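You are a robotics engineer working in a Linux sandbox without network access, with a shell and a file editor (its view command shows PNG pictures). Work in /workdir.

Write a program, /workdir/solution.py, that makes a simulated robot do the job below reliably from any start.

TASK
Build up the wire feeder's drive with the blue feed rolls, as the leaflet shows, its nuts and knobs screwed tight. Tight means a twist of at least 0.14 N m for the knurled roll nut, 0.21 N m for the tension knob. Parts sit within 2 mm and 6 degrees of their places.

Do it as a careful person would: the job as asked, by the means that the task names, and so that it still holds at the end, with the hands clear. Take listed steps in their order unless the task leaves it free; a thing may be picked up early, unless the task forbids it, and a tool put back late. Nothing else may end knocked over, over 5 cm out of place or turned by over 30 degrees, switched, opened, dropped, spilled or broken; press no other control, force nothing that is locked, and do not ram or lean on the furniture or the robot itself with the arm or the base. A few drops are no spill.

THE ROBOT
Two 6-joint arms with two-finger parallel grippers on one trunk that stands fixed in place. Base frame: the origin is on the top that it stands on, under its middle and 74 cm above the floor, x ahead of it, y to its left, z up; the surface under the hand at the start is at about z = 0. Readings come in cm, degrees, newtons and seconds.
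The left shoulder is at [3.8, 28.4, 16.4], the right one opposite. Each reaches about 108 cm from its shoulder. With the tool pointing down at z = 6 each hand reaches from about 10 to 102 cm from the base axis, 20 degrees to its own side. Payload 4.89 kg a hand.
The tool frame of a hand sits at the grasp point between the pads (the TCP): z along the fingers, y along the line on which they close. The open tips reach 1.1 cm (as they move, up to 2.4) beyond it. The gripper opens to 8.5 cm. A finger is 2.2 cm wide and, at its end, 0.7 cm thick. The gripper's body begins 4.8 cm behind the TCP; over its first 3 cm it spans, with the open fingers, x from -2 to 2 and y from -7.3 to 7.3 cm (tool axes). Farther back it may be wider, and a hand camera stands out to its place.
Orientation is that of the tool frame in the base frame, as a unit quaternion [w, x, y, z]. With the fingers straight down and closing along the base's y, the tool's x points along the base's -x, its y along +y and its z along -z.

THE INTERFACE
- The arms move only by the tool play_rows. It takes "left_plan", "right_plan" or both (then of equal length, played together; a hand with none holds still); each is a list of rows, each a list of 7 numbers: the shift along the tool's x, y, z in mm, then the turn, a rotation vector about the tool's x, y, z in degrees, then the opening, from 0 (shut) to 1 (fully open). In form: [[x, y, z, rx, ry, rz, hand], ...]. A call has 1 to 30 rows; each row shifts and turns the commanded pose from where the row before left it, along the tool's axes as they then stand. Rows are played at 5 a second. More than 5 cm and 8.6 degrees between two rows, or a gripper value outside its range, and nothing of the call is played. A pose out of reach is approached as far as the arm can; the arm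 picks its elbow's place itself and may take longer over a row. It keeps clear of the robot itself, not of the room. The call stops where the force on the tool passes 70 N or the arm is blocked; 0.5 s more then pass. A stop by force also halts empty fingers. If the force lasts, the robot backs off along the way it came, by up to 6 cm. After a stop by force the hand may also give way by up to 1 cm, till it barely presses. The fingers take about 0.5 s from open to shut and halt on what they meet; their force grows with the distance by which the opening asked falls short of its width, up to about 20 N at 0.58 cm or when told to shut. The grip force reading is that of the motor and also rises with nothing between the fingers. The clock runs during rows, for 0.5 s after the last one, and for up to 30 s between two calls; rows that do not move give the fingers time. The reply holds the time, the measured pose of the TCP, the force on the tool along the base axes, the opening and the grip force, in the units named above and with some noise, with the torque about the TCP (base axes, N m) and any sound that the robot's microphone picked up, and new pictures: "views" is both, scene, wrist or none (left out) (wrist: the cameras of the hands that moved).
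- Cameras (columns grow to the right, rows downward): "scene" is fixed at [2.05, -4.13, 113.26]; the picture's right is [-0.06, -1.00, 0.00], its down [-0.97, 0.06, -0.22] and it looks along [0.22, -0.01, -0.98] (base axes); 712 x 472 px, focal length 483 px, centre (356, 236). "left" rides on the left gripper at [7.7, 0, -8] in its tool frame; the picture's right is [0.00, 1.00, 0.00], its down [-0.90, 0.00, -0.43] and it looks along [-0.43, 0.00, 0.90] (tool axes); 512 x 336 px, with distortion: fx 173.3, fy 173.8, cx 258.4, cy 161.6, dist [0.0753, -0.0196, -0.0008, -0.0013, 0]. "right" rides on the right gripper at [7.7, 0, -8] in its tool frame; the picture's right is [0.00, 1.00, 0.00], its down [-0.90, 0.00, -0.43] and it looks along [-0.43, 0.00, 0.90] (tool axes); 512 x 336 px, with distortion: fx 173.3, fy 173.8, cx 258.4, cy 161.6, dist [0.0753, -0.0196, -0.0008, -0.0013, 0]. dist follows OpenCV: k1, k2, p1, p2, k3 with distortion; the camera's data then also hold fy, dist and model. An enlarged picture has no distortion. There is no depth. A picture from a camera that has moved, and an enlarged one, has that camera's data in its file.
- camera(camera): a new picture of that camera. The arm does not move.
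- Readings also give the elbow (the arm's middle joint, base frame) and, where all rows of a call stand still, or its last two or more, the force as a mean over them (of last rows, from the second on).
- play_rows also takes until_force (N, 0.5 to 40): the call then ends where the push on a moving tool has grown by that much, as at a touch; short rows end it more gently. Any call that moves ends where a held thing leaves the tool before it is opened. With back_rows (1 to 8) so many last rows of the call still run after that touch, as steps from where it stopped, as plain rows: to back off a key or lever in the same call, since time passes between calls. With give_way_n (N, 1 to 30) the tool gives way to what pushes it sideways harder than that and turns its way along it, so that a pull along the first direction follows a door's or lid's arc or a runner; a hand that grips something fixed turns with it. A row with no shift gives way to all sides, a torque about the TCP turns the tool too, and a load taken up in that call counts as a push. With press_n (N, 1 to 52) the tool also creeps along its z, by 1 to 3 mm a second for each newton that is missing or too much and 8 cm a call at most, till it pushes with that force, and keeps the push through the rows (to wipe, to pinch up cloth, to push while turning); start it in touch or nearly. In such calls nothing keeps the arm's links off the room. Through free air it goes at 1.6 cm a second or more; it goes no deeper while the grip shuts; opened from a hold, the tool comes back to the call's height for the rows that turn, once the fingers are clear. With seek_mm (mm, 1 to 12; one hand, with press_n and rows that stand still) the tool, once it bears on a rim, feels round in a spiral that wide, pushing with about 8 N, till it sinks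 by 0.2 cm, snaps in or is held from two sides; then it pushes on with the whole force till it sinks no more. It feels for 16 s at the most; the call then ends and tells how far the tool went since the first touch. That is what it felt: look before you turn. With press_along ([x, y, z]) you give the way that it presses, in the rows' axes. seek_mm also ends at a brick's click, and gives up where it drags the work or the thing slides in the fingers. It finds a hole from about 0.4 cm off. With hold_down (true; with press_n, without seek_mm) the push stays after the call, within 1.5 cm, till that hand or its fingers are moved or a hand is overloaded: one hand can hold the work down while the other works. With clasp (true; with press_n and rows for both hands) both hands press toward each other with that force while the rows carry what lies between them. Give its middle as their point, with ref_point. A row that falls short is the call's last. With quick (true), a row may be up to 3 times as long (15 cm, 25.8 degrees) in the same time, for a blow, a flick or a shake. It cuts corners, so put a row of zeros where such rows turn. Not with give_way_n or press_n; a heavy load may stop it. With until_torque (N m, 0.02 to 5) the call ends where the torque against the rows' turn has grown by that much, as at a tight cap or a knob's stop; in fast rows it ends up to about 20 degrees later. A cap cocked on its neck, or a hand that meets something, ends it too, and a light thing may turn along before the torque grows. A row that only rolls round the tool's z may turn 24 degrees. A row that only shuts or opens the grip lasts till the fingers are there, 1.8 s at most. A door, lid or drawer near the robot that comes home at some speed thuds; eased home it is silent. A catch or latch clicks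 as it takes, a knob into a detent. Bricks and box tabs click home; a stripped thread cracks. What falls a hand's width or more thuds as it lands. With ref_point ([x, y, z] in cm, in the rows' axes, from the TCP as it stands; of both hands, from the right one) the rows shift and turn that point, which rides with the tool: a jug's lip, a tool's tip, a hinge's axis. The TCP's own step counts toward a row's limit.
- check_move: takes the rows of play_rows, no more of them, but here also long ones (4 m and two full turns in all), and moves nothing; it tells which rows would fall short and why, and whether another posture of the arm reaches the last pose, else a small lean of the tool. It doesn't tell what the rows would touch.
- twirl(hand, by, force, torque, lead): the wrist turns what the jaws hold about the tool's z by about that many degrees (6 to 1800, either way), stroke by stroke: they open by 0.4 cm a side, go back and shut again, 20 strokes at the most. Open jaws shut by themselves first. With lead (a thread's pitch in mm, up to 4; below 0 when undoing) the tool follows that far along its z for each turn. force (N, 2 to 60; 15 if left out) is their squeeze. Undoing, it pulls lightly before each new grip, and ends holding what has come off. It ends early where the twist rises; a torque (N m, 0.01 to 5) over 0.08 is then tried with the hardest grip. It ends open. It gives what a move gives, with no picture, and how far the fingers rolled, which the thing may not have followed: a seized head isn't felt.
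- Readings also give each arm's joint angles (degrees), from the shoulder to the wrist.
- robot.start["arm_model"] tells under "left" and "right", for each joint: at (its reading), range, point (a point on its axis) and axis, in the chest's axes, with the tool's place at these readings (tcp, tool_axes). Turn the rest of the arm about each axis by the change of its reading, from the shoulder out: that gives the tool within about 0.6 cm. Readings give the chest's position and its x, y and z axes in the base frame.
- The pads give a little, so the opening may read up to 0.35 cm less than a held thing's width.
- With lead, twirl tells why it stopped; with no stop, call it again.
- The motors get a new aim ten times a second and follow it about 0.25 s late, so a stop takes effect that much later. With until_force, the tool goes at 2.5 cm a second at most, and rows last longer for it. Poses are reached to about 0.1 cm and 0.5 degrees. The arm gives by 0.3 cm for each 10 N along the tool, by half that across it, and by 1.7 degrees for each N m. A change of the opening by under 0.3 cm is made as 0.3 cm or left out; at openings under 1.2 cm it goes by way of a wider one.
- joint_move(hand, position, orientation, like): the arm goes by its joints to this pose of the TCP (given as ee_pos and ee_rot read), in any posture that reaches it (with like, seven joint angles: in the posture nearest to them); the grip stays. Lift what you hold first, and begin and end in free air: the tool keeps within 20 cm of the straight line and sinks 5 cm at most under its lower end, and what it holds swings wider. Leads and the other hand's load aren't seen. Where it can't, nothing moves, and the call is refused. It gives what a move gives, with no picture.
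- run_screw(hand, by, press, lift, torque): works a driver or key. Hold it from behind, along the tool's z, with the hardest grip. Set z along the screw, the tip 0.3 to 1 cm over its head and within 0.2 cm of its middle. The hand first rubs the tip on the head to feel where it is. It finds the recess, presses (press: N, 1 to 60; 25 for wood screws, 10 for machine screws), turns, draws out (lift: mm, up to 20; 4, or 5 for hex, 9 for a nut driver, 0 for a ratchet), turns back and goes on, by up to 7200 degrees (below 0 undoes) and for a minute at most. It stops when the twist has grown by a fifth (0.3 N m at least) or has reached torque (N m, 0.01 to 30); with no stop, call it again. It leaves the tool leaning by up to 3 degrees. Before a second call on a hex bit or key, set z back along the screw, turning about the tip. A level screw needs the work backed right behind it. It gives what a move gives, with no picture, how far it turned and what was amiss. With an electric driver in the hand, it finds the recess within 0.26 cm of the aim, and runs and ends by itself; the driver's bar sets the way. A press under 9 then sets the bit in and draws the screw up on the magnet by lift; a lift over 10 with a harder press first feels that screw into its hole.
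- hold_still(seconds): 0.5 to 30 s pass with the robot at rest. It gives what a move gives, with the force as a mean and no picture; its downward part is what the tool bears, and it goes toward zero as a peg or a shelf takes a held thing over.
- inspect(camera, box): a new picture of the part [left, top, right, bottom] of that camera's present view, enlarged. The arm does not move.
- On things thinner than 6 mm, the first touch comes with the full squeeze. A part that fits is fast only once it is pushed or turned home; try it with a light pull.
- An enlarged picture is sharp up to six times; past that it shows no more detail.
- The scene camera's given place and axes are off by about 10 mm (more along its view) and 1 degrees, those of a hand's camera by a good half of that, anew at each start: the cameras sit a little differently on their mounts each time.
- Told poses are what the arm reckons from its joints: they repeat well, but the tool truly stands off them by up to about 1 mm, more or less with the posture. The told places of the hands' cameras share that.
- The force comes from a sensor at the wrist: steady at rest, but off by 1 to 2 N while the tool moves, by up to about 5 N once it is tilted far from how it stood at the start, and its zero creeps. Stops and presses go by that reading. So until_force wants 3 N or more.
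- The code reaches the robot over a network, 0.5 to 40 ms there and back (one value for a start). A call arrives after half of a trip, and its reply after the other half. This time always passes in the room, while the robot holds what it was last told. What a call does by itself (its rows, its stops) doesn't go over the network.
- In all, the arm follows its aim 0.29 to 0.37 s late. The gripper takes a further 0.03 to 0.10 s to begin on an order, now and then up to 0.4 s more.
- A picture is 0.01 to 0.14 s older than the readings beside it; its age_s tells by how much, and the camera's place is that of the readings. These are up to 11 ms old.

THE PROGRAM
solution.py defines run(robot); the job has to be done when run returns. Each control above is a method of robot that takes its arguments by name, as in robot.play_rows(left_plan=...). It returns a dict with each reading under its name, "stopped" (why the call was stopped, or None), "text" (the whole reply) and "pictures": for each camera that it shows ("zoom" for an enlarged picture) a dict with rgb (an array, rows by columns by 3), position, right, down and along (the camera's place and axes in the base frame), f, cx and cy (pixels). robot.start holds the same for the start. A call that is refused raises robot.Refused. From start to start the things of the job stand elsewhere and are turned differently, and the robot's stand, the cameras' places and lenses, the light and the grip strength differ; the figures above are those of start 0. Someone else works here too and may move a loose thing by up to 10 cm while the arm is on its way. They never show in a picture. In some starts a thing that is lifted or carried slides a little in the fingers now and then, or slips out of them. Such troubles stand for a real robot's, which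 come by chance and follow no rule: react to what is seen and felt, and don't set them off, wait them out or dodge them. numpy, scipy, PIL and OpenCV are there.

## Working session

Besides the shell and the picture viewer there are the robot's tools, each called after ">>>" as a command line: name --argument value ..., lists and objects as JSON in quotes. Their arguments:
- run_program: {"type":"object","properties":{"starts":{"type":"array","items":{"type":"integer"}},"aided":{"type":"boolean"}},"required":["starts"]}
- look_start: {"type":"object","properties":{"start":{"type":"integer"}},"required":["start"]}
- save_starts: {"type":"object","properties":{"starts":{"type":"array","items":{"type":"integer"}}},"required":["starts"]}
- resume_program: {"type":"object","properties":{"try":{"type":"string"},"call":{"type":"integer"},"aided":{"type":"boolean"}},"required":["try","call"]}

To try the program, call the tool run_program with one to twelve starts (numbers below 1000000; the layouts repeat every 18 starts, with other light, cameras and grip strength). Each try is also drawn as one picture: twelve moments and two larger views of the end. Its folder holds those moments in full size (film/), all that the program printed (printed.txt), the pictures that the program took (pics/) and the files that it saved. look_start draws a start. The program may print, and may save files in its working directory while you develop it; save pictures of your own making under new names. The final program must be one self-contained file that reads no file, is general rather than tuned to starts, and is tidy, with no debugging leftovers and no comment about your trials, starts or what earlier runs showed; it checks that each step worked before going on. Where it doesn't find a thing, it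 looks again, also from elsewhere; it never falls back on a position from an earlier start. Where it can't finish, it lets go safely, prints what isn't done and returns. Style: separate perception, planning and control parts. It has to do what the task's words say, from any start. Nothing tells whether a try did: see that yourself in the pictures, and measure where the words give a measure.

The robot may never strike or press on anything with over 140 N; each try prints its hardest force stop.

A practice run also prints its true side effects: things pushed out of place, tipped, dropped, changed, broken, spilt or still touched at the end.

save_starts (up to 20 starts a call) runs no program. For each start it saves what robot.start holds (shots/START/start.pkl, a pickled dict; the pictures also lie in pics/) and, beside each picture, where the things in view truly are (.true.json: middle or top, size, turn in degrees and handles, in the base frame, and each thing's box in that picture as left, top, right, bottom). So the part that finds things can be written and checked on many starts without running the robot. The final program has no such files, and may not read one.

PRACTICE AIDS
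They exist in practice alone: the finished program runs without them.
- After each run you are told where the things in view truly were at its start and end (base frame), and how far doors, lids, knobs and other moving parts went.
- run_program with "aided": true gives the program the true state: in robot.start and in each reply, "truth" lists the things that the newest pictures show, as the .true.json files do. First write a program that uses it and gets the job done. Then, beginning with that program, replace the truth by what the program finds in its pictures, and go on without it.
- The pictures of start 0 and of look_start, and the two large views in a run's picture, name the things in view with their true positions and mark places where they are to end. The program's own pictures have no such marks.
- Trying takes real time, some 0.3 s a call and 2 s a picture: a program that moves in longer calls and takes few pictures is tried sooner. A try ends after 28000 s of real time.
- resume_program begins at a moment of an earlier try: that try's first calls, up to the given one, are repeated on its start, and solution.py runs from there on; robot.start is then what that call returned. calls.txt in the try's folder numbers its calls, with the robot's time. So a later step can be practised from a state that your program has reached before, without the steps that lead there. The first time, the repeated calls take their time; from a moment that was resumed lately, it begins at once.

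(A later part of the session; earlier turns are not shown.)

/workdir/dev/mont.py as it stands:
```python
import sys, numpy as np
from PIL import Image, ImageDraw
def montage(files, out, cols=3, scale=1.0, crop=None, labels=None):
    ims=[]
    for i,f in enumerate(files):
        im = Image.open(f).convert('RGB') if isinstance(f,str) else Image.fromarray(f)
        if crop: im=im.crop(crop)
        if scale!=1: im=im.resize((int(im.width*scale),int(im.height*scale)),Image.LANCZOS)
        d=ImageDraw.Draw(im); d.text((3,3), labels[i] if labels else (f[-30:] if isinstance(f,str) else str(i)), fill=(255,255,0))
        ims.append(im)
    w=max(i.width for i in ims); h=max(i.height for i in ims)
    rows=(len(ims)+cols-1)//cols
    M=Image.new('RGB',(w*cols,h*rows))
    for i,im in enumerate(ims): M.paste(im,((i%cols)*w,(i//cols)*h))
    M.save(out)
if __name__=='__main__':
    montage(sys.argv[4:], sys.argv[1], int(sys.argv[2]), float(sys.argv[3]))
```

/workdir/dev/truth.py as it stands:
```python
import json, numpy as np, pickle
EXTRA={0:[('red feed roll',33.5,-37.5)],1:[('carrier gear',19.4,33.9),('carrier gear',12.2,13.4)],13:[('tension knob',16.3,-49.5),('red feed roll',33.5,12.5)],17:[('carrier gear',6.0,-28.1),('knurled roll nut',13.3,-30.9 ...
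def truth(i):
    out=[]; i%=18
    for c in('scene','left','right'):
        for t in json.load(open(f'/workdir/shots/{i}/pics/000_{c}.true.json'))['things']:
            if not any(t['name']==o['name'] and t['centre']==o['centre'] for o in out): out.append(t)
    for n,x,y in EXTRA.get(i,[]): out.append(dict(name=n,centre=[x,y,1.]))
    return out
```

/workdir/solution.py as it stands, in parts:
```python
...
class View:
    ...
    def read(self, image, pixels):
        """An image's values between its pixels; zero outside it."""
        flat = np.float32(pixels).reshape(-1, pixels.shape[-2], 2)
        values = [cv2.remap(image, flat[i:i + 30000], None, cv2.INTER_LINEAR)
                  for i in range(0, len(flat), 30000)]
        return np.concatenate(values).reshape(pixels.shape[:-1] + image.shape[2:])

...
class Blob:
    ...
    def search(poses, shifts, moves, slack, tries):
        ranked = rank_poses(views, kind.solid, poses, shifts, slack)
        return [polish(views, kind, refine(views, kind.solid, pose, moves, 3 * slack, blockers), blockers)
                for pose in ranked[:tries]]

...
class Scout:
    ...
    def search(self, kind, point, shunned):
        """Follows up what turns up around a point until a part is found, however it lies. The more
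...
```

>>> run_program --starts '[300,301,302,303,304,305,306,307,308,309,310,311]'

```text
start 300: the program ran to its end; ended at 1277 s after 936 calls; force stops 0; side effects: none; picture: runs/046_start300/film.png
truly, at the start (base frame, cm): drive pinion middle [14.9, -17.0, 1.2], turned 172.0 degrees; brass wire guide middle [41.0, -18.0, 2.0], turned -66.0 degrees; carrier gear middle [32.5, 31.6, 1.3], turned 24.0 degrees; blue feed roll middle [29.7, 3.4, 0.7], turned -157.0 degrees; pressure arm middle [43.1, 13.2, 1.5], turned -6.0 degrees; carrier gear middle [39.0, -1.1, 1.3], turned 45.0 degrees; pressure arm middle [47.3, -48.6, 1.5], turned -11.0 degrees; knurled roll nut middle [23.2, 11.4, 0.9], turned -10.0 degrees; tension knob middle [17.3, -10.5, 1.3], turned 45.0 degrees; tension knob middle [43.8, -33.0, 1.3], turned 171.0 degrees; feeder leaflet middle [60.6, -12.2, 13.3], turned -92.0 degrees; red feed roll middle [33.5, 12.5, 0.7], turned -90.0 degrees; red feed roll middle [33.5, -42.5, 0.7], turned -90.0 degrees
truly, at the end (base frame, cm): drive pinion middle [26.5, -15.0, 6.2], turned 150.0 degrees; brass wire guide middle [31.0, -14.9, 7.0], turned -91.0 degrees; carrier gear middle [29.0, -18.4, 6.3], turned 26.0 degrees; blue feed roll middle [29.0, -11.6, 6.9], turned -157.0 degrees; pressure arm middle [33.8, -11.6, 6.5], turned -89.0 degrees; carrier gear middle [29.0, -11.6, 6.3], turned 49.0 degrees; blue feed roll middle [29.0, -18.4, 6.9], turned 10.0 degrees; pressure arm middle [33.8, -18.4, 6.5], turned -90.0 degrees; knurled roll nut middle [29.0, -11.6, 8.6], turned -1.0 degrees; tension knob middle [35.5, -9.4, 9.2], turned 41.0 degrees; knurled roll nut middle [29.0, -18.4, 8.6], turned -132.0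 degrees; tension knob middle [35.5, -20.6, 9.2], turned -53.0 degrees; red feed roll middle [33.5, -42.5, 0.7], turned -90.0 degrees; feeder leaflet middle [60.6, -12.2, 13.3], turned -92.0 degrees
The knurled roll nut took 0.23 N m.
The knurled roll nut took 0.21 N m.
Another try at the pressure arm: it has slid in the fingers.
The tension knob took 0.29 N m.
Another try at the tension knob: it is no longer where it was.
The tension knob took 0.33 N m.
The drive is built up, with its nuts and knobs tight.

start 301: the program ran to its end; ended at 1269 s after 930 calls; force stops 0; side effects: none; picture: runs/046_start301/film.png
truly, at the start (base frame, cm): drive pinion middle [37.6, 28.6, 1.2], turned 66.0 degrees; brass wire guide middle [10.3, -17.6, 2.0], turned -43.0 degrees; carrier gear middle [19.0, -9.2, 1.3], turned 174.0 degrees; blue feed roll middle [37.4, 19.1, 0.7], turned -100.0 degrees; pressure arm middle [50.2, 20.4, 1.5], turned 13.0 degrees; carrier gear middle [40.9, -47.8, 1.3], turned 117.0 degrees; blue feed roll middle [20.9, -19.2, 0.7], turned 52.0 degrees; pressure arm middle [18.4, -31.7, 1.5], turned -108.0 degrees; knurled roll nut middle [38.0, 5.7, 0.9], turned -144.0 degrees; tension knob middle [13.7, 11.1, 1.3], turned -34.0 degrees; knurled roll nut middle [26.1, -35.3, 0.9], turned -153.0 degrees; feeder leaflet middle [56.7, -13.6, 13.3], turned -93.0 degrees; red feed roll middle [33.5, 12.5, 0.7], turned -90.0 degrees
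truly, at the end (base frame, cm): drive pinion middle [26.5, -15.0, 6.2], turned 90.0 degrees; brass wire guide middle [31.0, -15.0, 7.0], turned -89.0 degrees; carrier gear middle [29.0, -11.6, 6.3], turned -176.0 degrees; blue feed roll middle [29.0, -18.4, 6.9], turned -102.0 degrees; pressure arm middle [33.8, -18.4, 6.5], turned -89.0 degrees; carrier gear middle [29.0, -18.4, 6.3], turned 115.0 degrees; blue feed roll middle [29.0, -11.5, 6.9], turned -19.0 degrees; pressure arm middle [33.7, -11.6, 6.5], turned -90.0 degrees; knurled roll nut middle [29.0, -11.6, 8.6], turned -133.0 degrees; tension knob middle [35.5, -9.4, 9.2], turned -37.0 degrees; knurled roll nut middle [29.0, -18.4, 8.6], turned -139.0 degrees; tension knob middle [35.5, -20.6, 9.2], turned 142.0 degrees; red feed roll middle [33.5, -42.5, 0.7], turned -90.0 degrees; feeder leaflet middle [56.7, -13.6, 13.3], turned -93.0 degrees
Another try at the carrier gear: it is no longer where it was.
The knurled roll nut took 0.21 N m.
The knurled roll nut took 0.20 N m.
The tension knob took 0.29 N m.
The tension knob took 0.31 N m.
The drive is built up, with its nuts and knobs tight.

start 302: the program ran to its end; ended at 1289 s after 957 calls; force stops 0; side effects: none; picture: runs/046_start302/film.png
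truly, at the start (base frame, cm): drive pinion middle [41.1, 34.7, 1.2], turned -106.0 degrees; brass wire guide middle [43.2, -13.7, 2.0], turned -39.0 degrees; carrier gear middle [14.2, -0.1, 1.3], turned -156.0 degrees; blue feed roll middle [12.6, 29.7, 0.7], turned 88.0 degrees; pressure arm middle [34.9, 14.0, 1.5], turned 161.0 degrees; carrier gear middle [37.4, -42.3, 1.3], turned -99.0 degrees; blue feed roll middle [15.9, -10.2, 0.7], turned -14.0 degrees; knurled roll nut middle [52.6, 25.6, 0.9], turned -53.0 degrees; tension knob middle [13.6, 19.8, 1.3], turned -166.0 degrees; knurled roll nut middle [25.8, -19.8, 0.9], turned -140.0 degrees; tension knob middle [9.7, -27.1, 1.3], turned 13.0 degrees; feeder leaflet middle [59.1, -5.7, 13.3], turned -86.0 degrees; red feed roll middle [33.5, 22.5, 0.7], turned -90.0 degrees
truly, at the end (base frame, cm): drive pinion middle [26.5, -5.0, 6.2], turned -89.0 degrees; brass wire guide middle [31.0, -5.0, 7.0], turned -90.0 degrees; carrier gear middle [29.0, -1.6, 6.3], turned -162.0 degrees; blue feed roll middle [29.0, -8.5, 6.9], turned 90.0 degrees; pressure arm middle [33.8, -1.6, 6.5], turned -90.0 degrees; carrier gear middle [29.0, -8.4, 6.3], turned -95.0 degrees; blue feed roll middle [29.1, -1.6, 6.9], turned 75.0 degrees; pressure arm middle [33.8, -8.4, 6.5], turned -90.0 degrees; knurled roll nut middle [29.0, -8.4, 8.6], turned -2.0 degrees; tension knob middle [35.5, 0.6, 9.2], turned 162.0 degrees; knurled roll nut middle [29.0, -1.6, 8.6], turned -51.0 degrees; tension knob middle [35.5, -10.6, 9.2], turned -163.0 degrees; red feed roll middle [33.5, 22.5, 0.7], turned -90.0 degrees
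Another try at the blue feed roll: it left the fingers.
Another try at the blue feed roll: it left the fingers.
The knurled roll nut took 0.22 N m.
The knurled roll nut took 0.20 N m.
The tension knob took 0.34 N m.
The tension knob took 0.31 N m.
The drive is built up, with its nuts and knobs tight.

start 303: the program ran to its end; ended at 1185 s after 864 calls; force stops 0; side effects: none; picture: runs/046_start303/film.png
truly, at the start (base frame, cm): drive pinion middle [16.4, -11.5, 1.2], turned 142.0 degrees; brass wire guide middle [20.9, -33.5, 2.0], turned -112.0 degrees; carrier gear middle [34.9, 36.9, 1.3], turned 5.0 degrees; blue feed roll middle [16.0, 9.4, 0.7], turned 83.0 degrees; pressure arm middle [38.5, 19.5, 1.5], turned -116.0 degrees; carrier gear middle [27.4, -38.7, 1.3], turned 132.0 degrees; blue feed roll middle [18.8, -22.2, 0.7], turned -4.0 degrees; pressure arm middle [48.3, -28.9, 1.5], turned -163.0 degrees; tension knob middle [9.6, 18.8, 1.3], turned 1.0 degrees; knurled roll nut middle [19.3, -28.0, 0.9], turned 156.0 degrees; tension knob middle [29.5, -13.9, 1.3], turned -43.0 degrees; feeder leaflet middle [56.9, -1.0, 13.3], turned -100.0 degrees; red feed roll middle [33.5, 27.5, 0.7], turned -90.0 degrees
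truly, at the end (base frame, cm): drive pinion middle [26.6, 0.0, 6.2], turned 150.0 degrees; brass wire guide middle [31.0, 0.0, 7.0], turned -90.0 degrees; carrier gear middle [29.0, 3.4, 6.3], turned 4.0 degrees; blue feed roll middle [29.0, 3.4, 6.9], turned 79.0 degrees; pressure arm middle [33.8, 3.4, 6.5], turned -90.0 degrees; carrier gear middle [29.0, -3.4, 6.3], turned 130.0 degrees; blue feed roll middle [29.0, -3.4, 6.9], turned 0.0 degrees; pressure arm middle [33.8, -3.5, 6.5], turned -90.0 degrees; knurled roll nut middle [29.0, -3.4, 8.6], turned -21.0 degrees; tension knob middle [35.5, -5.6, 9.2], turned -20.0 degrees; knurled roll nut middle [29.0, 3.4, 8.6], turned -174.0 degrees; tension knob middle [35.5, 5.6, 9.2], turned 48.0 degrees; red feed roll middle [33.5, -27.5, 0.7], turned -90.0 degrees
The knurled roll nut took 0.22 N m.
The knurled roll nut took 0.22 N m.
The tension knob took 0.37 N m.
The tension knob took 0.37 N m.
The drive is built up, with its nuts and knobs tight.

start 304: the program ran to its end; ended at 1624 s after 1165 calls; force stops 0; side effects: none; picture: runs/046_start304/film.png
truly, at the start (base frame, cm): drive pinion middle [35.4, 23.3, 1.2], turned 101.0 degrees; brass wire guide middle [55.7, -28.8, 2.0], turned -97.0 degrees; blue feed roll middle [25.8, 44.8, 0.7], turned 179.0 degrees; pressure arm middle [53.3, 27.0, 1.5], turned -51.0 degrees; carrier gear middle [27.0, -46.2, 1.3], turned -167.0 degrees; blue feed roll middle [11.1, -15.7, 0.7], turned -108.0 degrees; pressure arm middle [16.0, -24.6, 1.5], turned 134.0 degrees; knurled roll nut middle [24.8, 36.7, 0.9], turned 46.0 degrees; tension knob middle [16.7, 28.8, 1.3], turned -12.0 degrees; knurled roll nut middle [19.5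, -38.1, 0.9], turned 85.0 degrees; tension knob middle [33.3, -37.7, 1.3], turned -78.0 degrees; feeder leaflet middle [54.4, -1.2, 13.3], turned -82.0 degrees; red feed roll middle [28.5, 27.5, 0.7], turned -90.0 degrees
truly, at the end (base frame, cm): drive pinion middle [21.6, 0.0, 6.2], turned 90.0 degrees; brass wire guide middle [26.0, 0.0, 7.0], turned -90.0 degrees; carrier gear middle [24.0, 3.4, 6.3], turned 50.0 degrees; blue feed roll middle [24.1, -3.4, 6.9], turned 180.0 degrees; pressure arm middle [28.8, -3.4, 6.5], turned -90.0 degrees; carrier gear middle [24.0, -3.4, 6.3], turned -155.0 degrees; blue feed roll middle [24.1, 3.4, 6.9], turned -96.0 degrees; pressure arm middle [28.8, 3.4, 6.5], turned -90.0 degrees; knurled roll nut middle [24.0, 3.4, 8.6], turned 62.0 degrees; tension knob middle [30.5, 5.6, 9.2], turned -6.0 degrees; knurled roll nut middle [24.0, -3.4, 8.6], turned -163.0 degrees; tension knob middle [30.5, -5.6, 9.2], turned -14.0 degrees; red feed roll middle [28.5, -27.5, 0.7], turned -90.0 degrees
Another try at the brass wire guide: it left the fingers.
The knurled roll nut took 0.20 N m.
Another try at the knurled roll nut: it has slid in the fingers.
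The knurled roll nut took 0.21 N m.
Another try at the pressure arm: it is no longer where it was.
The tension knob took 0.32 N m.
The tension knob took 0.32 N m.
The drive is built up, with its nuts and knobs tight.

start 305: the program ran to its end; ended at 1524 s after 1085 calls; force stops 0; side effects: none; picture: runs/046_start305/film.png
truly, at the start (base frame, cm): brass wire guide middle [36.9, -30.7, 2.0], turned 49.0 degrees; carrier gear middle [24.8, 29.8, 1.3], turned -124.0 degrees; blue feed roll middle [41.4, -4.8, 0.7], turned -143.0 degrees; pressure arm middle [42.4, 21.2, 1.5], turned 62.0 degrees; carrier gear middle [6.0, -28.1, 1.3], turned -53.0 degrees; blue feed roll middle [41.7, -24.6, 0.7], turned -60.0 degrees; pressure arm middle [16.1, -18.9, 1.5], turned -51.0 degrees; knurled roll nut middle [56.0, 13.8, 0.9], turned 136.0 degrees; tension knob middle [35.0, 26.5, 1.3], turned -115.0 degrees; tension knob middle [45.0, -39.1, 1.3], turned 113.0 degrees; feeder leaflet middle [59.0, -12.9, 13.3], turned -83.0 degrees; red feed roll middle [33.5, -37.5, 0.7], turned -90.0 degrees
truly, at the end (base frame, cm): drive pinion middle [26.5, -10.0, 6.2], turned 30.0 degrees; brass wire guide middle [31.0, -10.0, 7.0], turned 90.0 degrees; carrier gear middle [29.0, -6.6, 6.3], turned -131.0 degrees; blue feed roll middle [29.0, -6.5, 6.9], turned -79.0 degrees; pressure arm middle [33.8, -13.4, 6.5], turned -89.0 degrees; carrier gear middle [29.0, -13.4, 6.3], turned -65.0 degrees; blue feed roll middle [29.0, -13.3, 6.9], turned -58.0 degrees; pressure arm middle [33.7, -6.6, 6.5], turned -90.0 degrees; knurled roll nut middle [29.0, -13.4, 8.6], turned 153.0 degrees; tension knob middle [35.5, -4.4, 9.2], turned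 -98.0 degrees; knurled roll nut middle [29.0, -6.6, 8.6], turned -10.0 degrees; tension knob middle [35.5, -15.6, 9.2], turned 151.0 degrees; red feed roll middle [33.5, -37.5, 0.7], turned -90.0 degrees; feeder leaflet middle [59.0, -12.9, 13.3], turned -83.0 degrees
Another try at the carrier gear: no way to take it.
Another try at the carrier gear: it left the fingers.
Another try at the carrier gear: no way to take it.
Another try at the blue feed roll: it has slid in the fingers.
Another try at the blue feed roll: it has slid in the fingers.
The knurled roll nut took 0.21 N m.
The knurled roll nut took 0.20 N m.
The tension knob took 0.41 N m.
The tension knob took 0.33 N m.
The drive is built up, with its nuts and knobs tight.

start 306: the program ran to its end; ended at 1364 s after 1031 calls; force stops 0; side effects: none; picture: runs/046_start306/film.png
truly, at the start (base frame, cm): drive pinion middle [44.5, 15.1, 1.2], turned 15.0 degrees; brass wire guide middle [30.9, -32.5, 2.0], turned -113.0 degrees; carrier gear middle [20.3, 5.6, 1.3], turned 46.0 degrees; blue feed roll middle [52.0, 28.6, 0.7], turned 106.0 degrees; pressure arm middle [34.1, 29.8, 1.5], turned 11.0 degrees; carrier gear middle [43.7, -28.6, 1.3], turned 80.0 degrees; blue feed roll middle [29.6, -49.6, 0.7], turned -42.0 degrees; pressure arm middle [45.6, -12.0, 1.5], turned -73.0 degrees; knurled roll nut middle [25.3, 19.9, 0.9], turned -39.0 degrees; tension knob middle [16.1, 23.3, 1.3], turned 2.0 degrees; knurled roll nut middle [18.8, -4.6, 0.9], turned -111.0 degrees; tension knob middle [15.1, -18.9, 1.3], turned -85.0 degrees; feeder leaflet middle [62.2, -9.2, 13.3], turned -91.0 degrees
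truly, at the end (base frame, cm): drive pinion middle [26.5, -10.0, 6.2], turned 30.0 degrees; brass wire guide middle [31.0, -10.0, 7.0], turned -90.0 degrees; carrier gear middle [29.0, -6.6, 6.3], turned 34.0 degrees; blue feed roll middle [29.0, -6.6, 6.9], turned 101.0 degrees; pressure arm middle [33.8, -13.4, 6.5], turned -91.0 degrees; carrier gear middle [29.0, -13.4, 6.3], turned 85.0 degrees; blue feed roll middle [29.0, -13.3, 6.9], turned -59.0 degrees; pressure arm middle [33.7, -6.6, 6.5], turned -90.0 degrees; knurled roll nut middle [29.0, -13.4, 8.6], turned -27.0 degrees; tension knob middle [35.5, -4.4, 9.2], turned -20.0 degrees; knurled roll nut middle [29.0, -6.6, 8.6], turned -92.0 degrees; tension knob middle [35.5, -15.6, 9.2], turned -44.0 degrees; red feed roll middle [33.5, 17.5, 0.7], turned -90.0 degrees
Another try at the brass wire guide: it left the fingers.
Another try at the blue feed roll: it is no longer where it was.
Another try at the blue feed roll: it left the fingers.
The knurled roll nut took 0.21 N m.
The knurled roll nut took 0.20 N m.
The tension knob took 0.34 N m.
The tension knob took 0.33 N m.
The drive is built up, with its nuts and knobs tight.

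start 307: the program ran to its end; ended at 1516 s after 1054 calls; force stops 0; side effects: none; picture: runs/046_start307/film.png
truly, at the start (base frame, cm): drive pinion middle [37.0, 44.5, 1.2], turned 77.0 degrees; brass wire guide middle [23.0, -16.6, 2.0], turned 103.0 degrees; carrier gear middle [19.4, 33.9, 1.3], turned 18.0 degrees; blue feed roll middle [41.4, 23.1, 0.7], turned -77.0 degrees; pressure arm middle [43.2, -3.5, 1.5], turned -34.0 degrees; carrier gear middle [12.2, 13.4, 1.3], turned -163.0 degrees; blue feed roll middle [14.1, -25.1, 0.7], turned 76.0 degrees; pressure arm middle [32.7, -25.0, 1.5], turned -96.0 degrees; knurled roll nut middle [20.8, 45.8, 0.9], turned 164.0 degrees; tension knob middle [44.0, 46.3, 1.3], turned 77.0 degrees; knurled roll nut middle [56.8, -12.8, 0.9], turned -73.0 degrees; tension knob middle [50.3, -30.7, 1.3], turned -103.0 degrees; feeder leaflet middle [61.5, 17.2, 13.3], turned -89.0 degrees; red feed roll middle [33.5, -17.5, 0.7], turned -90.0 degrees
truly, at the end (base frame, cm): drive pinion middle [26.5, 10.0, 6.2], turned 92.0 degrees; brass wire guide middle [31.0, 10.0, 7.0], turned 90.0 degrees; carrier gear middle [29.0, 6.6, 6.3], turned 23.0 degrees; blue feed roll middle [29.1, 13.4, 6.9], turned -79.0 degrees; pressure arm middle [33.8, 13.3, 6.5], turned -90.0 degrees; carrier gear middle [29.0, 13.4, 6.3], turned -161.0 degrees; blue feed roll middle [29.1, 6.6, 6.9], turned 83.0 degrees; pressure arm middle [33.8, 6.6, 6.5], turned -90.0 degrees; knurled roll nut middle [29.0, 6.6, 8.6], turned 172.0 degrees; tension knob middle [35.5, 15.6, 9.2], turned 49.0 degrees; knurled roll nut middle [29.0, 13.4, 8.6], turned -18.0 degrees; tension knob middle [35.5,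 4.4, 9.2], turned -83.0 degrees; red feed roll middle [33.5, -17.5, 0.7], turned -90.0 degrees
Another try at the knurled roll nut: it is no longer where it was.
The knurled roll nut took 0.21 N m.
The knurled roll nut took 0.21 N m.
Another try at the pressure arm: it has slid in the fingers.
Another try at the pressure arm: it left the fingers.
The tension knob took 0.34 N m.
The tension knob took 0.29 N m.
The drive is built up, with its nuts and knobs tight.

start 308: the program ran to its end; ended at 1300 s after 947 calls; force stops 0; side effects: none; picture: runs/046_start308/film.png
truly, at the start (base frame, cm): drive pinion middle [18.5, -10.7, 1.2], turned -44.0 degrees; brass wire guide middle [32.8, -19.4, 2.0], turned 86.0 degrees; carrier gear middle [42.1, 2.0, 1.3], turned 12.0 degrees; blue feed roll middle [34.6, 19.9, 0.7], turned 105.0 degrees; carrier gear middle [48.8, -38.2, 1.3], turned 21.0 degrees; blue feed roll middle [12.6, -22.9, 0.7], turned -7.0 degrees; pressure arm middle [42.3, -18.5, 1.5], turned 130.0 degrees; knurled roll nut middle [20.8, 18.2, 0.9], turned -24.0 degrees; tension knob middle [58.9, 21.4, 1.3], turned 11.0 degrees; knurled roll nut middle [7.8, -15.8, 0.9], turned -26.0 degrees; tension knob middle [41.5, -35.0, 1.3], turned 88.0 degrees; feeder leaflet middle [59.8, -5.5, 13.3], turned -84.0 degrees; red feed roll middle [33.5, -27.5, 0.7], turned -90.0 degrees; red feed roll middle [33.5, 27.5, 0.7], turned -90.0 degrees
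truly, at the end (base frame, cm): drive pinion middle [26.5, 0.0, 6.2], turned -30.0 degrees; brass wire guide middle [31.0, 0.0, 7.0], turned 90.0 degrees; carrier gear middle [29.0, 3.4, 6.3], turned 20.0 degrees; blue feed roll middle [29.0, 3.4, 6.9], turned 102.0 degrees; pressure arm middle [33.8, -3.5, 6.5], turned -90.0 degrees; carrier gear middle [29.0, -3.4, 6.3], turned 26.0 degrees; blue feed roll middle [29.0, -3.4, 6.9], turned -11.0 degrees; pressure arm middle [33.8, 3.5, 6.5], turned -91.0 degrees; knurled roll nut middle [29.0, 3.4, 8.6], turned -13.0 degrees; tension knob middle [35.5, -5.6, 9.2], turned -35.0 degrees; knurled roll nut middle [29.0, -3.4, 8.6], turned -4.0 degrees; tension knob middle [35.5, 5.6, 9.2], turned 115.0 degrees; red feed roll middle [33.5, 27.5, 0.7], turned -90.0 degrees
The knurled roll nut took 0.22 N m.
The knurled roll nut took 0.22 N m.
The tension knob took 0.29 N m.
The tension knob took 0.31 N m.
The drive is built up, with its nuts and knobs tight.

start 309: the program ran to its end; ended at 1249 s after 908 calls; force stops 0; side effects: none; picture: runs/046_start309/film.png
truly, at the start (base frame, cm): drive pinion middle [45.2, -12.5, 1.2], turned 127.0 degrees; brass wire guide middle [16.3, -7.4, 2.0], turned 140.0 degrees; carrier gear middle [17.4, 7.0, 1.3], turned -51.0 degrees; blue feed roll middle [18.7, 21.0, 0.7], turned -177.0 degrees; pressure arm middle [55.6, 19.5, 1.5], turned 89.0 degrees; blue feed roll middle [17.7, -21.0, 0.7], turned 54.0 degrees; pressure arm middle [39.5, -27.2, 1.5], turned -106.0 degrees; knurled roll nut middle [32.8, 34.6, 0.9], turned -133.0 degrees; tension knob middle [32.9, 3.8, 1.3], turned 24.0 degrees; knurled roll nut middle [44.5, -35.6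, 0.9], turned 128.0 degrees; feeder leaflet middle [60.4, -13.7, 13.3], turned -93.0 degrees; red feed roll middle [33.5, 17.5, 0.7], turned -90.0 degrees; red feed roll middle [33.5, -37.5, 0.7], turned -90.0 degrees
truly, at the end (base frame, cm): drive pinion middle [26.5, -10.0, 6.2], turned 149.0 degrees; brass wire guide middle [31.0, -10.0, 7.0], turned 90.0 degrees; carrier gear middle [29.0, -6.6, 6.3], turned -55.0 degrees; blue feed roll middle [29.1, -6.6, 6.9], turned -179.0 degrees; pressure arm middle [33.8, -13.4, 6.5], turned -90.0 degrees; carrier gear middle [29.0, -13.4, 6.3], turned 117.0 degrees; blue feed roll middle [29.1, -13.5, 6.9], turned 59.0 degrees; pressure arm middle [33.8, -6.6, 6.5], turned -90.0 degrees; knurled roll nut middle [29.0, -6.6, 8.6], turned -127.0 degrees; tension knob middle [35.5, -4.4, 9.2], turned 105.0 degrees; knurled roll nut middle [29.0, -13.4, 8.6], turned -178.0 degrees; tension knob middle [35.5, -15.6, 9.2], turned -152.0 degrees; red feed roll middle [33.5, -37.5, 0.7], turned -90.0 degrees; feeder leaflet middle [60.4, -13.7, 13.3], turned -93.0 degrees
Another try at the carrier gear: it is no longer where it was.
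The knurled roll nut took 0.21 N m.
The knurled roll nut took 0.20 N m.
The tension knob took 0.30 N m.
The tension knob took 0.34 N m.
The drive is built up, with its nuts and knobs tight.

start 310: the program ran to its end; ended at 1333 s after 1000 calls; force stops 0; side effects: none; picture: runs/046_start310/film.png
truly, at the start (base frame, cm): drive pinion middle [23.9, 30.4, 1.2], turned -48.0 degrees; brass wire guide middle [45.8, -34.4, 2.0], turned -147.0 degrees; carrier gear middle [35.5, 5.0, 1.3], turned -165.0 degrees; blue feed roll middle [10.2, 18.4, 0.7], turned 96.0 degrees; pressure arm middle [36.4, 24.6, 1.5], turned 164.0 degrees; carrier gear middle [39.9, -27.7, 1.3], turned -9.0 degrees; blue feed roll middle [58.5, -24.6, 0.7], turned 80.0 degrees; pressure arm middle [56.8, -33.6, 1.5], turned 14.0 degrees; knurled roll nut middle [7.9, 7.2, 0.9], turned 114.0 degrees; tension knob middle [34.9, -13.5, 1.3], turned -110.0 degrees; knurled roll nut middle [35.4, -40.4, 0.9], turned -68.0 degrees; tension knob middle [26.3, -48.2, 1.3], turned -131.0 degrees; feeder leaflet middle [54.0, 2.4, 13.3], turned -96.0 degrees; red feed roll middle [28.5, -37.5, 0.7], turned -90.0 degrees
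truly, at the end (base frame, cm): drive pinion middle [21.5, -10.0, 6.2], turned -30.0 degrees; brass wire guide middle [26.0, -10.0, 7.0], turned -90.0 degrees; carrier gear middle [24.0, -6.6, 6.3], turned -160.0 degrees; blue feed roll middle [24.0, -6.6, 6.9], turned 92.0 degrees; pressure arm middle [28.7, -13.4, 6.5], turned -90.0 degrees; carrier gear middle [24.0, -13.4, 6.3], turned -4.0 degrees; blue feed roll middle [23.9, -13.4, 6.9], turned 79.0 degrees; pressure arm middle [28.8, -6.6, 6.5], turned -90.0 degrees; knurled roll nut middle [24.0, -13.4, 8.6], turned 119.0 degrees; tension knob middle [30.5, -4.4, 9.2], turned -137.0 degrees; knurled roll nut middle [24.0, -6.6, 8.6], turned 14.0 degrees; tension knob middle [30.5, -15.6, 9.2], turned -86.0 degrees; red feed roll middle [28.5, -37.5, 0.7], turned -90.0 degrees
Another try at the drive pinion: it has slid in the fingers.
Another try at the drive pinion: it is no longer where it was.
The knurled roll nut took 0.23 N m.
The knurled roll nut took 0.22 N m.
The tension knob took 0.33 N m.
The tension knob took 0.31 N m.
The drive is built up, with its nuts and knobs tight.

start 311: the program ran to its end; ended at 1380 s after 983 calls; force stops 0; side effects: none; picture: runs/046_start311/film.png
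truly, at the start (base frame, cm): drive pinion middle [23.3, 13.9, 1.2], turned -115.0 degrees; brass wire guide middle [25.7, -37.6, 2.0], turned -113.0 degrees; carrier gear middle [37.8, 6.4, 1.3], turned -135.0 degrees; blue feed roll middle [36.8, 17.3, 0.7], turned 176.0 degrees; pressure arm middle [11.4, 0.9, 1.5], turned 51.0 degrees; blue feed roll middle [28.8, -21.7, 0.7], turned -174.0 degrees; pressure arm middle [36.2, -46.4, 1.5], turned 97.0 degrees; knurled roll nut middle [35.6, 22.7, 0.9], turned 180.0 degrees; tension knob middle [49.7, 23.1, 1.3], turned -83.0 degrees; tension knob middle [22.1, -48.9, 1.3], turned 18.0 degrees; feeder leaflet middle [54.7, -11.5, 13.3], turned -86.0 degrees; red feed roll middle [28.5, -32.5, 0.7], turned -90.0 degrees
truly, at the end (base frame, cm): drive pinion middle [21.5, -5.0, 6.2], turned -89.0 degrees; brass wire guide middle [26.0, -5.0, 7.0], turned -90.0 degrees; carrier gear middle [24.0, -1.6, 6.3], turned -131.0 degrees; blue feed roll middle [24.1, -1.6, 6.9], turned 169.0 degrees; pressure arm middle [28.8, -1.6, 6.5], turned -90.0 degrees; carrier gear middle [24.0, -8.4, 6.3], turned 85.0 degrees; blue feed roll middle [24.0, -8.4, 6.9], turned -171.0 degrees; pressure arm middle [28.8, -8.4, 6.5], turned -91.0 degrees; knurled roll nut middle [24.0, -1.6, 8.6], turned -160.0 degrees; tension knob middle [30.5, 0.6, 9.2], turned -92.0 degrees; knurled roll nut middle [24.0, -8.4, 8.6], turned 154.0 degrees; tension knob middle [30.5, -10.6, 9.2], turned 103.0 degrees; red feed roll middle [28.5, -32.5, 0.7], turned -90.0 degrees; feeder leaflet middle [54.7, -11.5, 13.3], turned -86.0 degrees
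Another try at the blue feed roll: it is no longer where it was.
The knurled roll nut took 0.21 N m.
The knurled roll nut took 0.23 N m.
The tension knob took 0.30 N m.
The tension knob took 0.33 N m.
The drive is built up, with its nuts and knobs tight.
```

```bash
cd /workdir; cp solution.py good_v2.py; cd dev; cat > t18.py <<'EOF'
from cat import *
import re
for f in sorted(glob.glob('/workdir/runs/0[2-4]*/log.txt')):
    L=open(f).read().split('\n')
    for i,l in enumerate(L):
        if 'STEP' in l: kind=l
        if 'MISHAP Dropped' in l and 'guide' in kind:
            at=re.search(r'\[([^\]]*)\] gap',l)[1]; out=[]
            for m in L[i+1:]:
                if 'STEP' in m or 'MISHAP Dropped' in m: break
                x=re.search(r'(take|slide \S+) brass wire guide at \[([^\]]*)\] tilt (\d+) yaw (\S+)(?: \| true d\[[^\]]*\] tilt (\d+))?',m)
                if x: out.append('%s[%s] %s/%s'%(x[1][0],' '.join('%.1f'%float(v) for v in x[2].split()),x[3],x[5]))
            print(f.split('/')[-2][:12],'real' if 'left' in l else 'harn',' '.join('%.1f'%float(v) for v in at.split()),'|',*out[:3])
EOF
python3 t18.py | cut -c1-150 | tail -32
```

```text
028_start1 harn 26.4 -5.5 10.6 |
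028_start13 real 30.4 24.9 6.2 |
029_start14 harn 48.0 -40.0 7.9 | t[44.7 -34.4 0.5] 90/90
029_start16 harn 57.0 -40.0 6.2 | t[63.0 -35.4 1.0] 90/90
035_start16 real 48.1 -43.0 9.1 | t[50.5 -46.0 0.6] 89/90
035_start16 real 49.8 -42.3 6.1 | t[48.8 -43.7 0.6] 90/90 t[48.1 -45.9 2.0] 1/0 s[25.9 0.1 9.0] 0/1
036_start1 harn 31.1 10.0 13.9 | t[24.6 -13.2 1.0] 89/90 t[27.1 -10.1 2.0] 0/None s[31.1 9.9 9.1] 0/179
036_start2 harn 31.8 -7.2 13.0 | t[32.3 -13.2 2.0] 1/0 s[31.0 0.1 9.1] 0/0
037_start20 harn 32.5 -14.5 10.5 | t[30.4 -15.6 0.6] 90/90 t[42.1 -48.8 2.0] 0/None s[30.8 -0.0 9.0] 0/179
037_start21 harn 29.2 -9.6 13.0 | t[21.7 -14.0 2.0] 0/180 t[23.9 11.1 2.0] 0/180 s[30.9 -10.0 9.2] 0/180
037_start22 real 39.8 -27.2 9.1 | t[40.1 -33.8 0.6] 89/90 t[47.8 -46.1 1.9] 1/None s[26.0 -9.9 9.1] 0/179
040_start121 harn 23.9 8.0 9.0 | t[23.9 7.9 2.0] 0/0 s[31.0 -15.0 9.2] 0/0
040_start122 harn 37.1 -9.3 14.6 | t[41.0 -12.2 1.9] 0/0 s[31.0 -5.0 9.1] 1/1
040_start123 harn 23.0 -26.3 9.0 | t[24.0 -35.5 0.6] 89/90 t[24.0 -35.5 0.6] 89/90 t[24.0 -35.5 0.6] 89/90
040_start124 harn 45.8 -38.6 9.0 | t[47.9 -43.0 1.9] 0/0 s[26.1 0.0 9.1] 0/0
040_start125 harn 33.2 -21.8 13.7 | t[34.1 -25.4 1.9] 0/0 s[31.1 -10.1 9.1] 0/0
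043_start135 real 45.0 -40.0 9.1 | t[47.3 -40.1 0.6] 89/90 t[48.1 -40.0 2.0] 1/None s[26.1 0.1 9.1] 0/180
```

```bash
cd /workdir && cmp solution.py good_v2.py && echo same && wc -l solution.py && python3 -m py_compile solution.py && echo compiles && grep -nE "open\(|pickle|truth|np\.load|imwrite|\.save\(|imread|TODO|debug|start [0-9]|trial" solution.py | head -20; ls runs | tail -5; sed -n 1,40p solution.py
```

```text
same
2239 solution.py
compiles
046_start307
046_start308
046_start309
046_start310
046_start311
"""Builds up the wire feeder's drive with the blue feed rolls, in the order of its leaflet.

Lengths are in cm, angles in degrees, forces in N, torques in N m. A pose is a 4 x 4 matrix.
The sections are: geometry, models, perception, planning, control, and the job itself.
"""
import contextlib
import functools
import itertools
import math
from dataclasses import dataclass, field

import cv2
import numpy as np
from scipy.optimize import least_squares
from scipy.spatial.transform import Rotation

# ======================================================================================
# Geometry
# ======================================================================================

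UP = np.array([0.0, 0.0, 1.0])


def unit(vector):
    return vector / np.linalg.norm(vector, axis=-1, keepdims=True)


def wrap(angle, period=360.0):
    return (angle + period / 2) % period - period / 2


def shift(x=0.0, y=0.0, z=0.0):
    pose = np.eye(4)
    pose[:3, 3] = x, y, z
    return pose


def turn(x=0.0, y=0.0, z=0.0):
    """The pose that turns by a rotation vector."""
    pose = np.eye(4)
```

```bash
cd /workdir && grep -nE "^\s*#" solution.py | head -120; python3 -m pyflakes solution.py 2>&1 | head
```

```text
17:# ======================================================================================
18:# Geometry
19:# ======================================================================================
260:# ======================================================================================
261:# Models: the parts, the feeder's base, the leaflet and the gripper
262:# ======================================================================================
412:# The base's frame lies on the bench, midway between the gear posts; the arms' pins are towards +x.
431:# The leaflet is a tent; its frame lies under the ridge, which runs along y.
478:# ======================================================================================
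479:# Perception
480:# ======================================================================================
715:# ---- finding the base and the leaflet ----
777:# ---- the base's exact pose, and the camera's mount, from the bright tips of the pins ----
849:# ---- loose parts ----
1025:# ======================================================================================
1026:# Planning
1027:# ======================================================================================
1204:    # ---- paths ----
1273:    # ---- viewpoints ----
1294:    # ---- grasps ----
1449:# ======================================================================================
1450:# Control
1451:# ======================================================================================
1528:    # ---- moving ----
1614:    # ---- seeing ----
1647:    # ---- handling parts ----
1726:    # ---- screwing ----
1785:# ======================================================================================
1786:# The job
1787:# ======================================================================================
python3.13: No module named pyflakes
```

```bash
cd /workdir && cat dev/sum.sh; ls runs/046_start304; for s in 302 304 306; do echo "== $s"; cat runs/046_start$s/printed.txt | tail -20; done
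```

```text
#!/bin/bash
# summary of a run number
for d in /workdir/runs/$1_*; do echo "## $(basename $d) $(tail -1 $d/log.txt)"; grep -E "MISHAP|FINAL|False|Traceback|Error|>> .*(70|block|force)" $d/log.txt | cut -c1-${2:-170} | awk '!s[substr($0,index($0,"]"))]++' | head -${3:-14}; done
calls.txt
film
film.png
pics
printed.txt
solution.py
== 302
Another try at the blue feed roll: it left the fingers.
Another try at the blue feed roll: it left the fingers.
The knurled roll nut took 0.22 N m.
The knurled roll nut took 0.20 N m.
The tension knob took 0.34 N m.
The tension knob took 0.31 N m.
The drive is built up, with its nuts and knobs tight.
== 304
Another try at the brass wire guide: it left the fingers.
The knurled roll nut took 0.20 N m.
Another try at the knurled roll nut: it has slid in the fingers.
The knurled roll nut took 0.21 N m.
Another try at the pressure arm: it is no longer where it was.
The tension knob took 0.32 N m.
The tension knob took 0.32 N m.
The drive is built up, with its nuts and knobs tight.
== 306
Another try at the brass wire guide: it left the fingers.
Another try at the blue feed roll: it is no longer where it was.
Another try at the blue feed roll: it left the fingers.
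The knurled roll nut took 0.21 N m.
The knurled roll nut took 0.20 N m.
The tension knob took 0.34 N m.
The tension knob took 0.33 N m.
The drive is built up, with its nuts and knobs tight.
```

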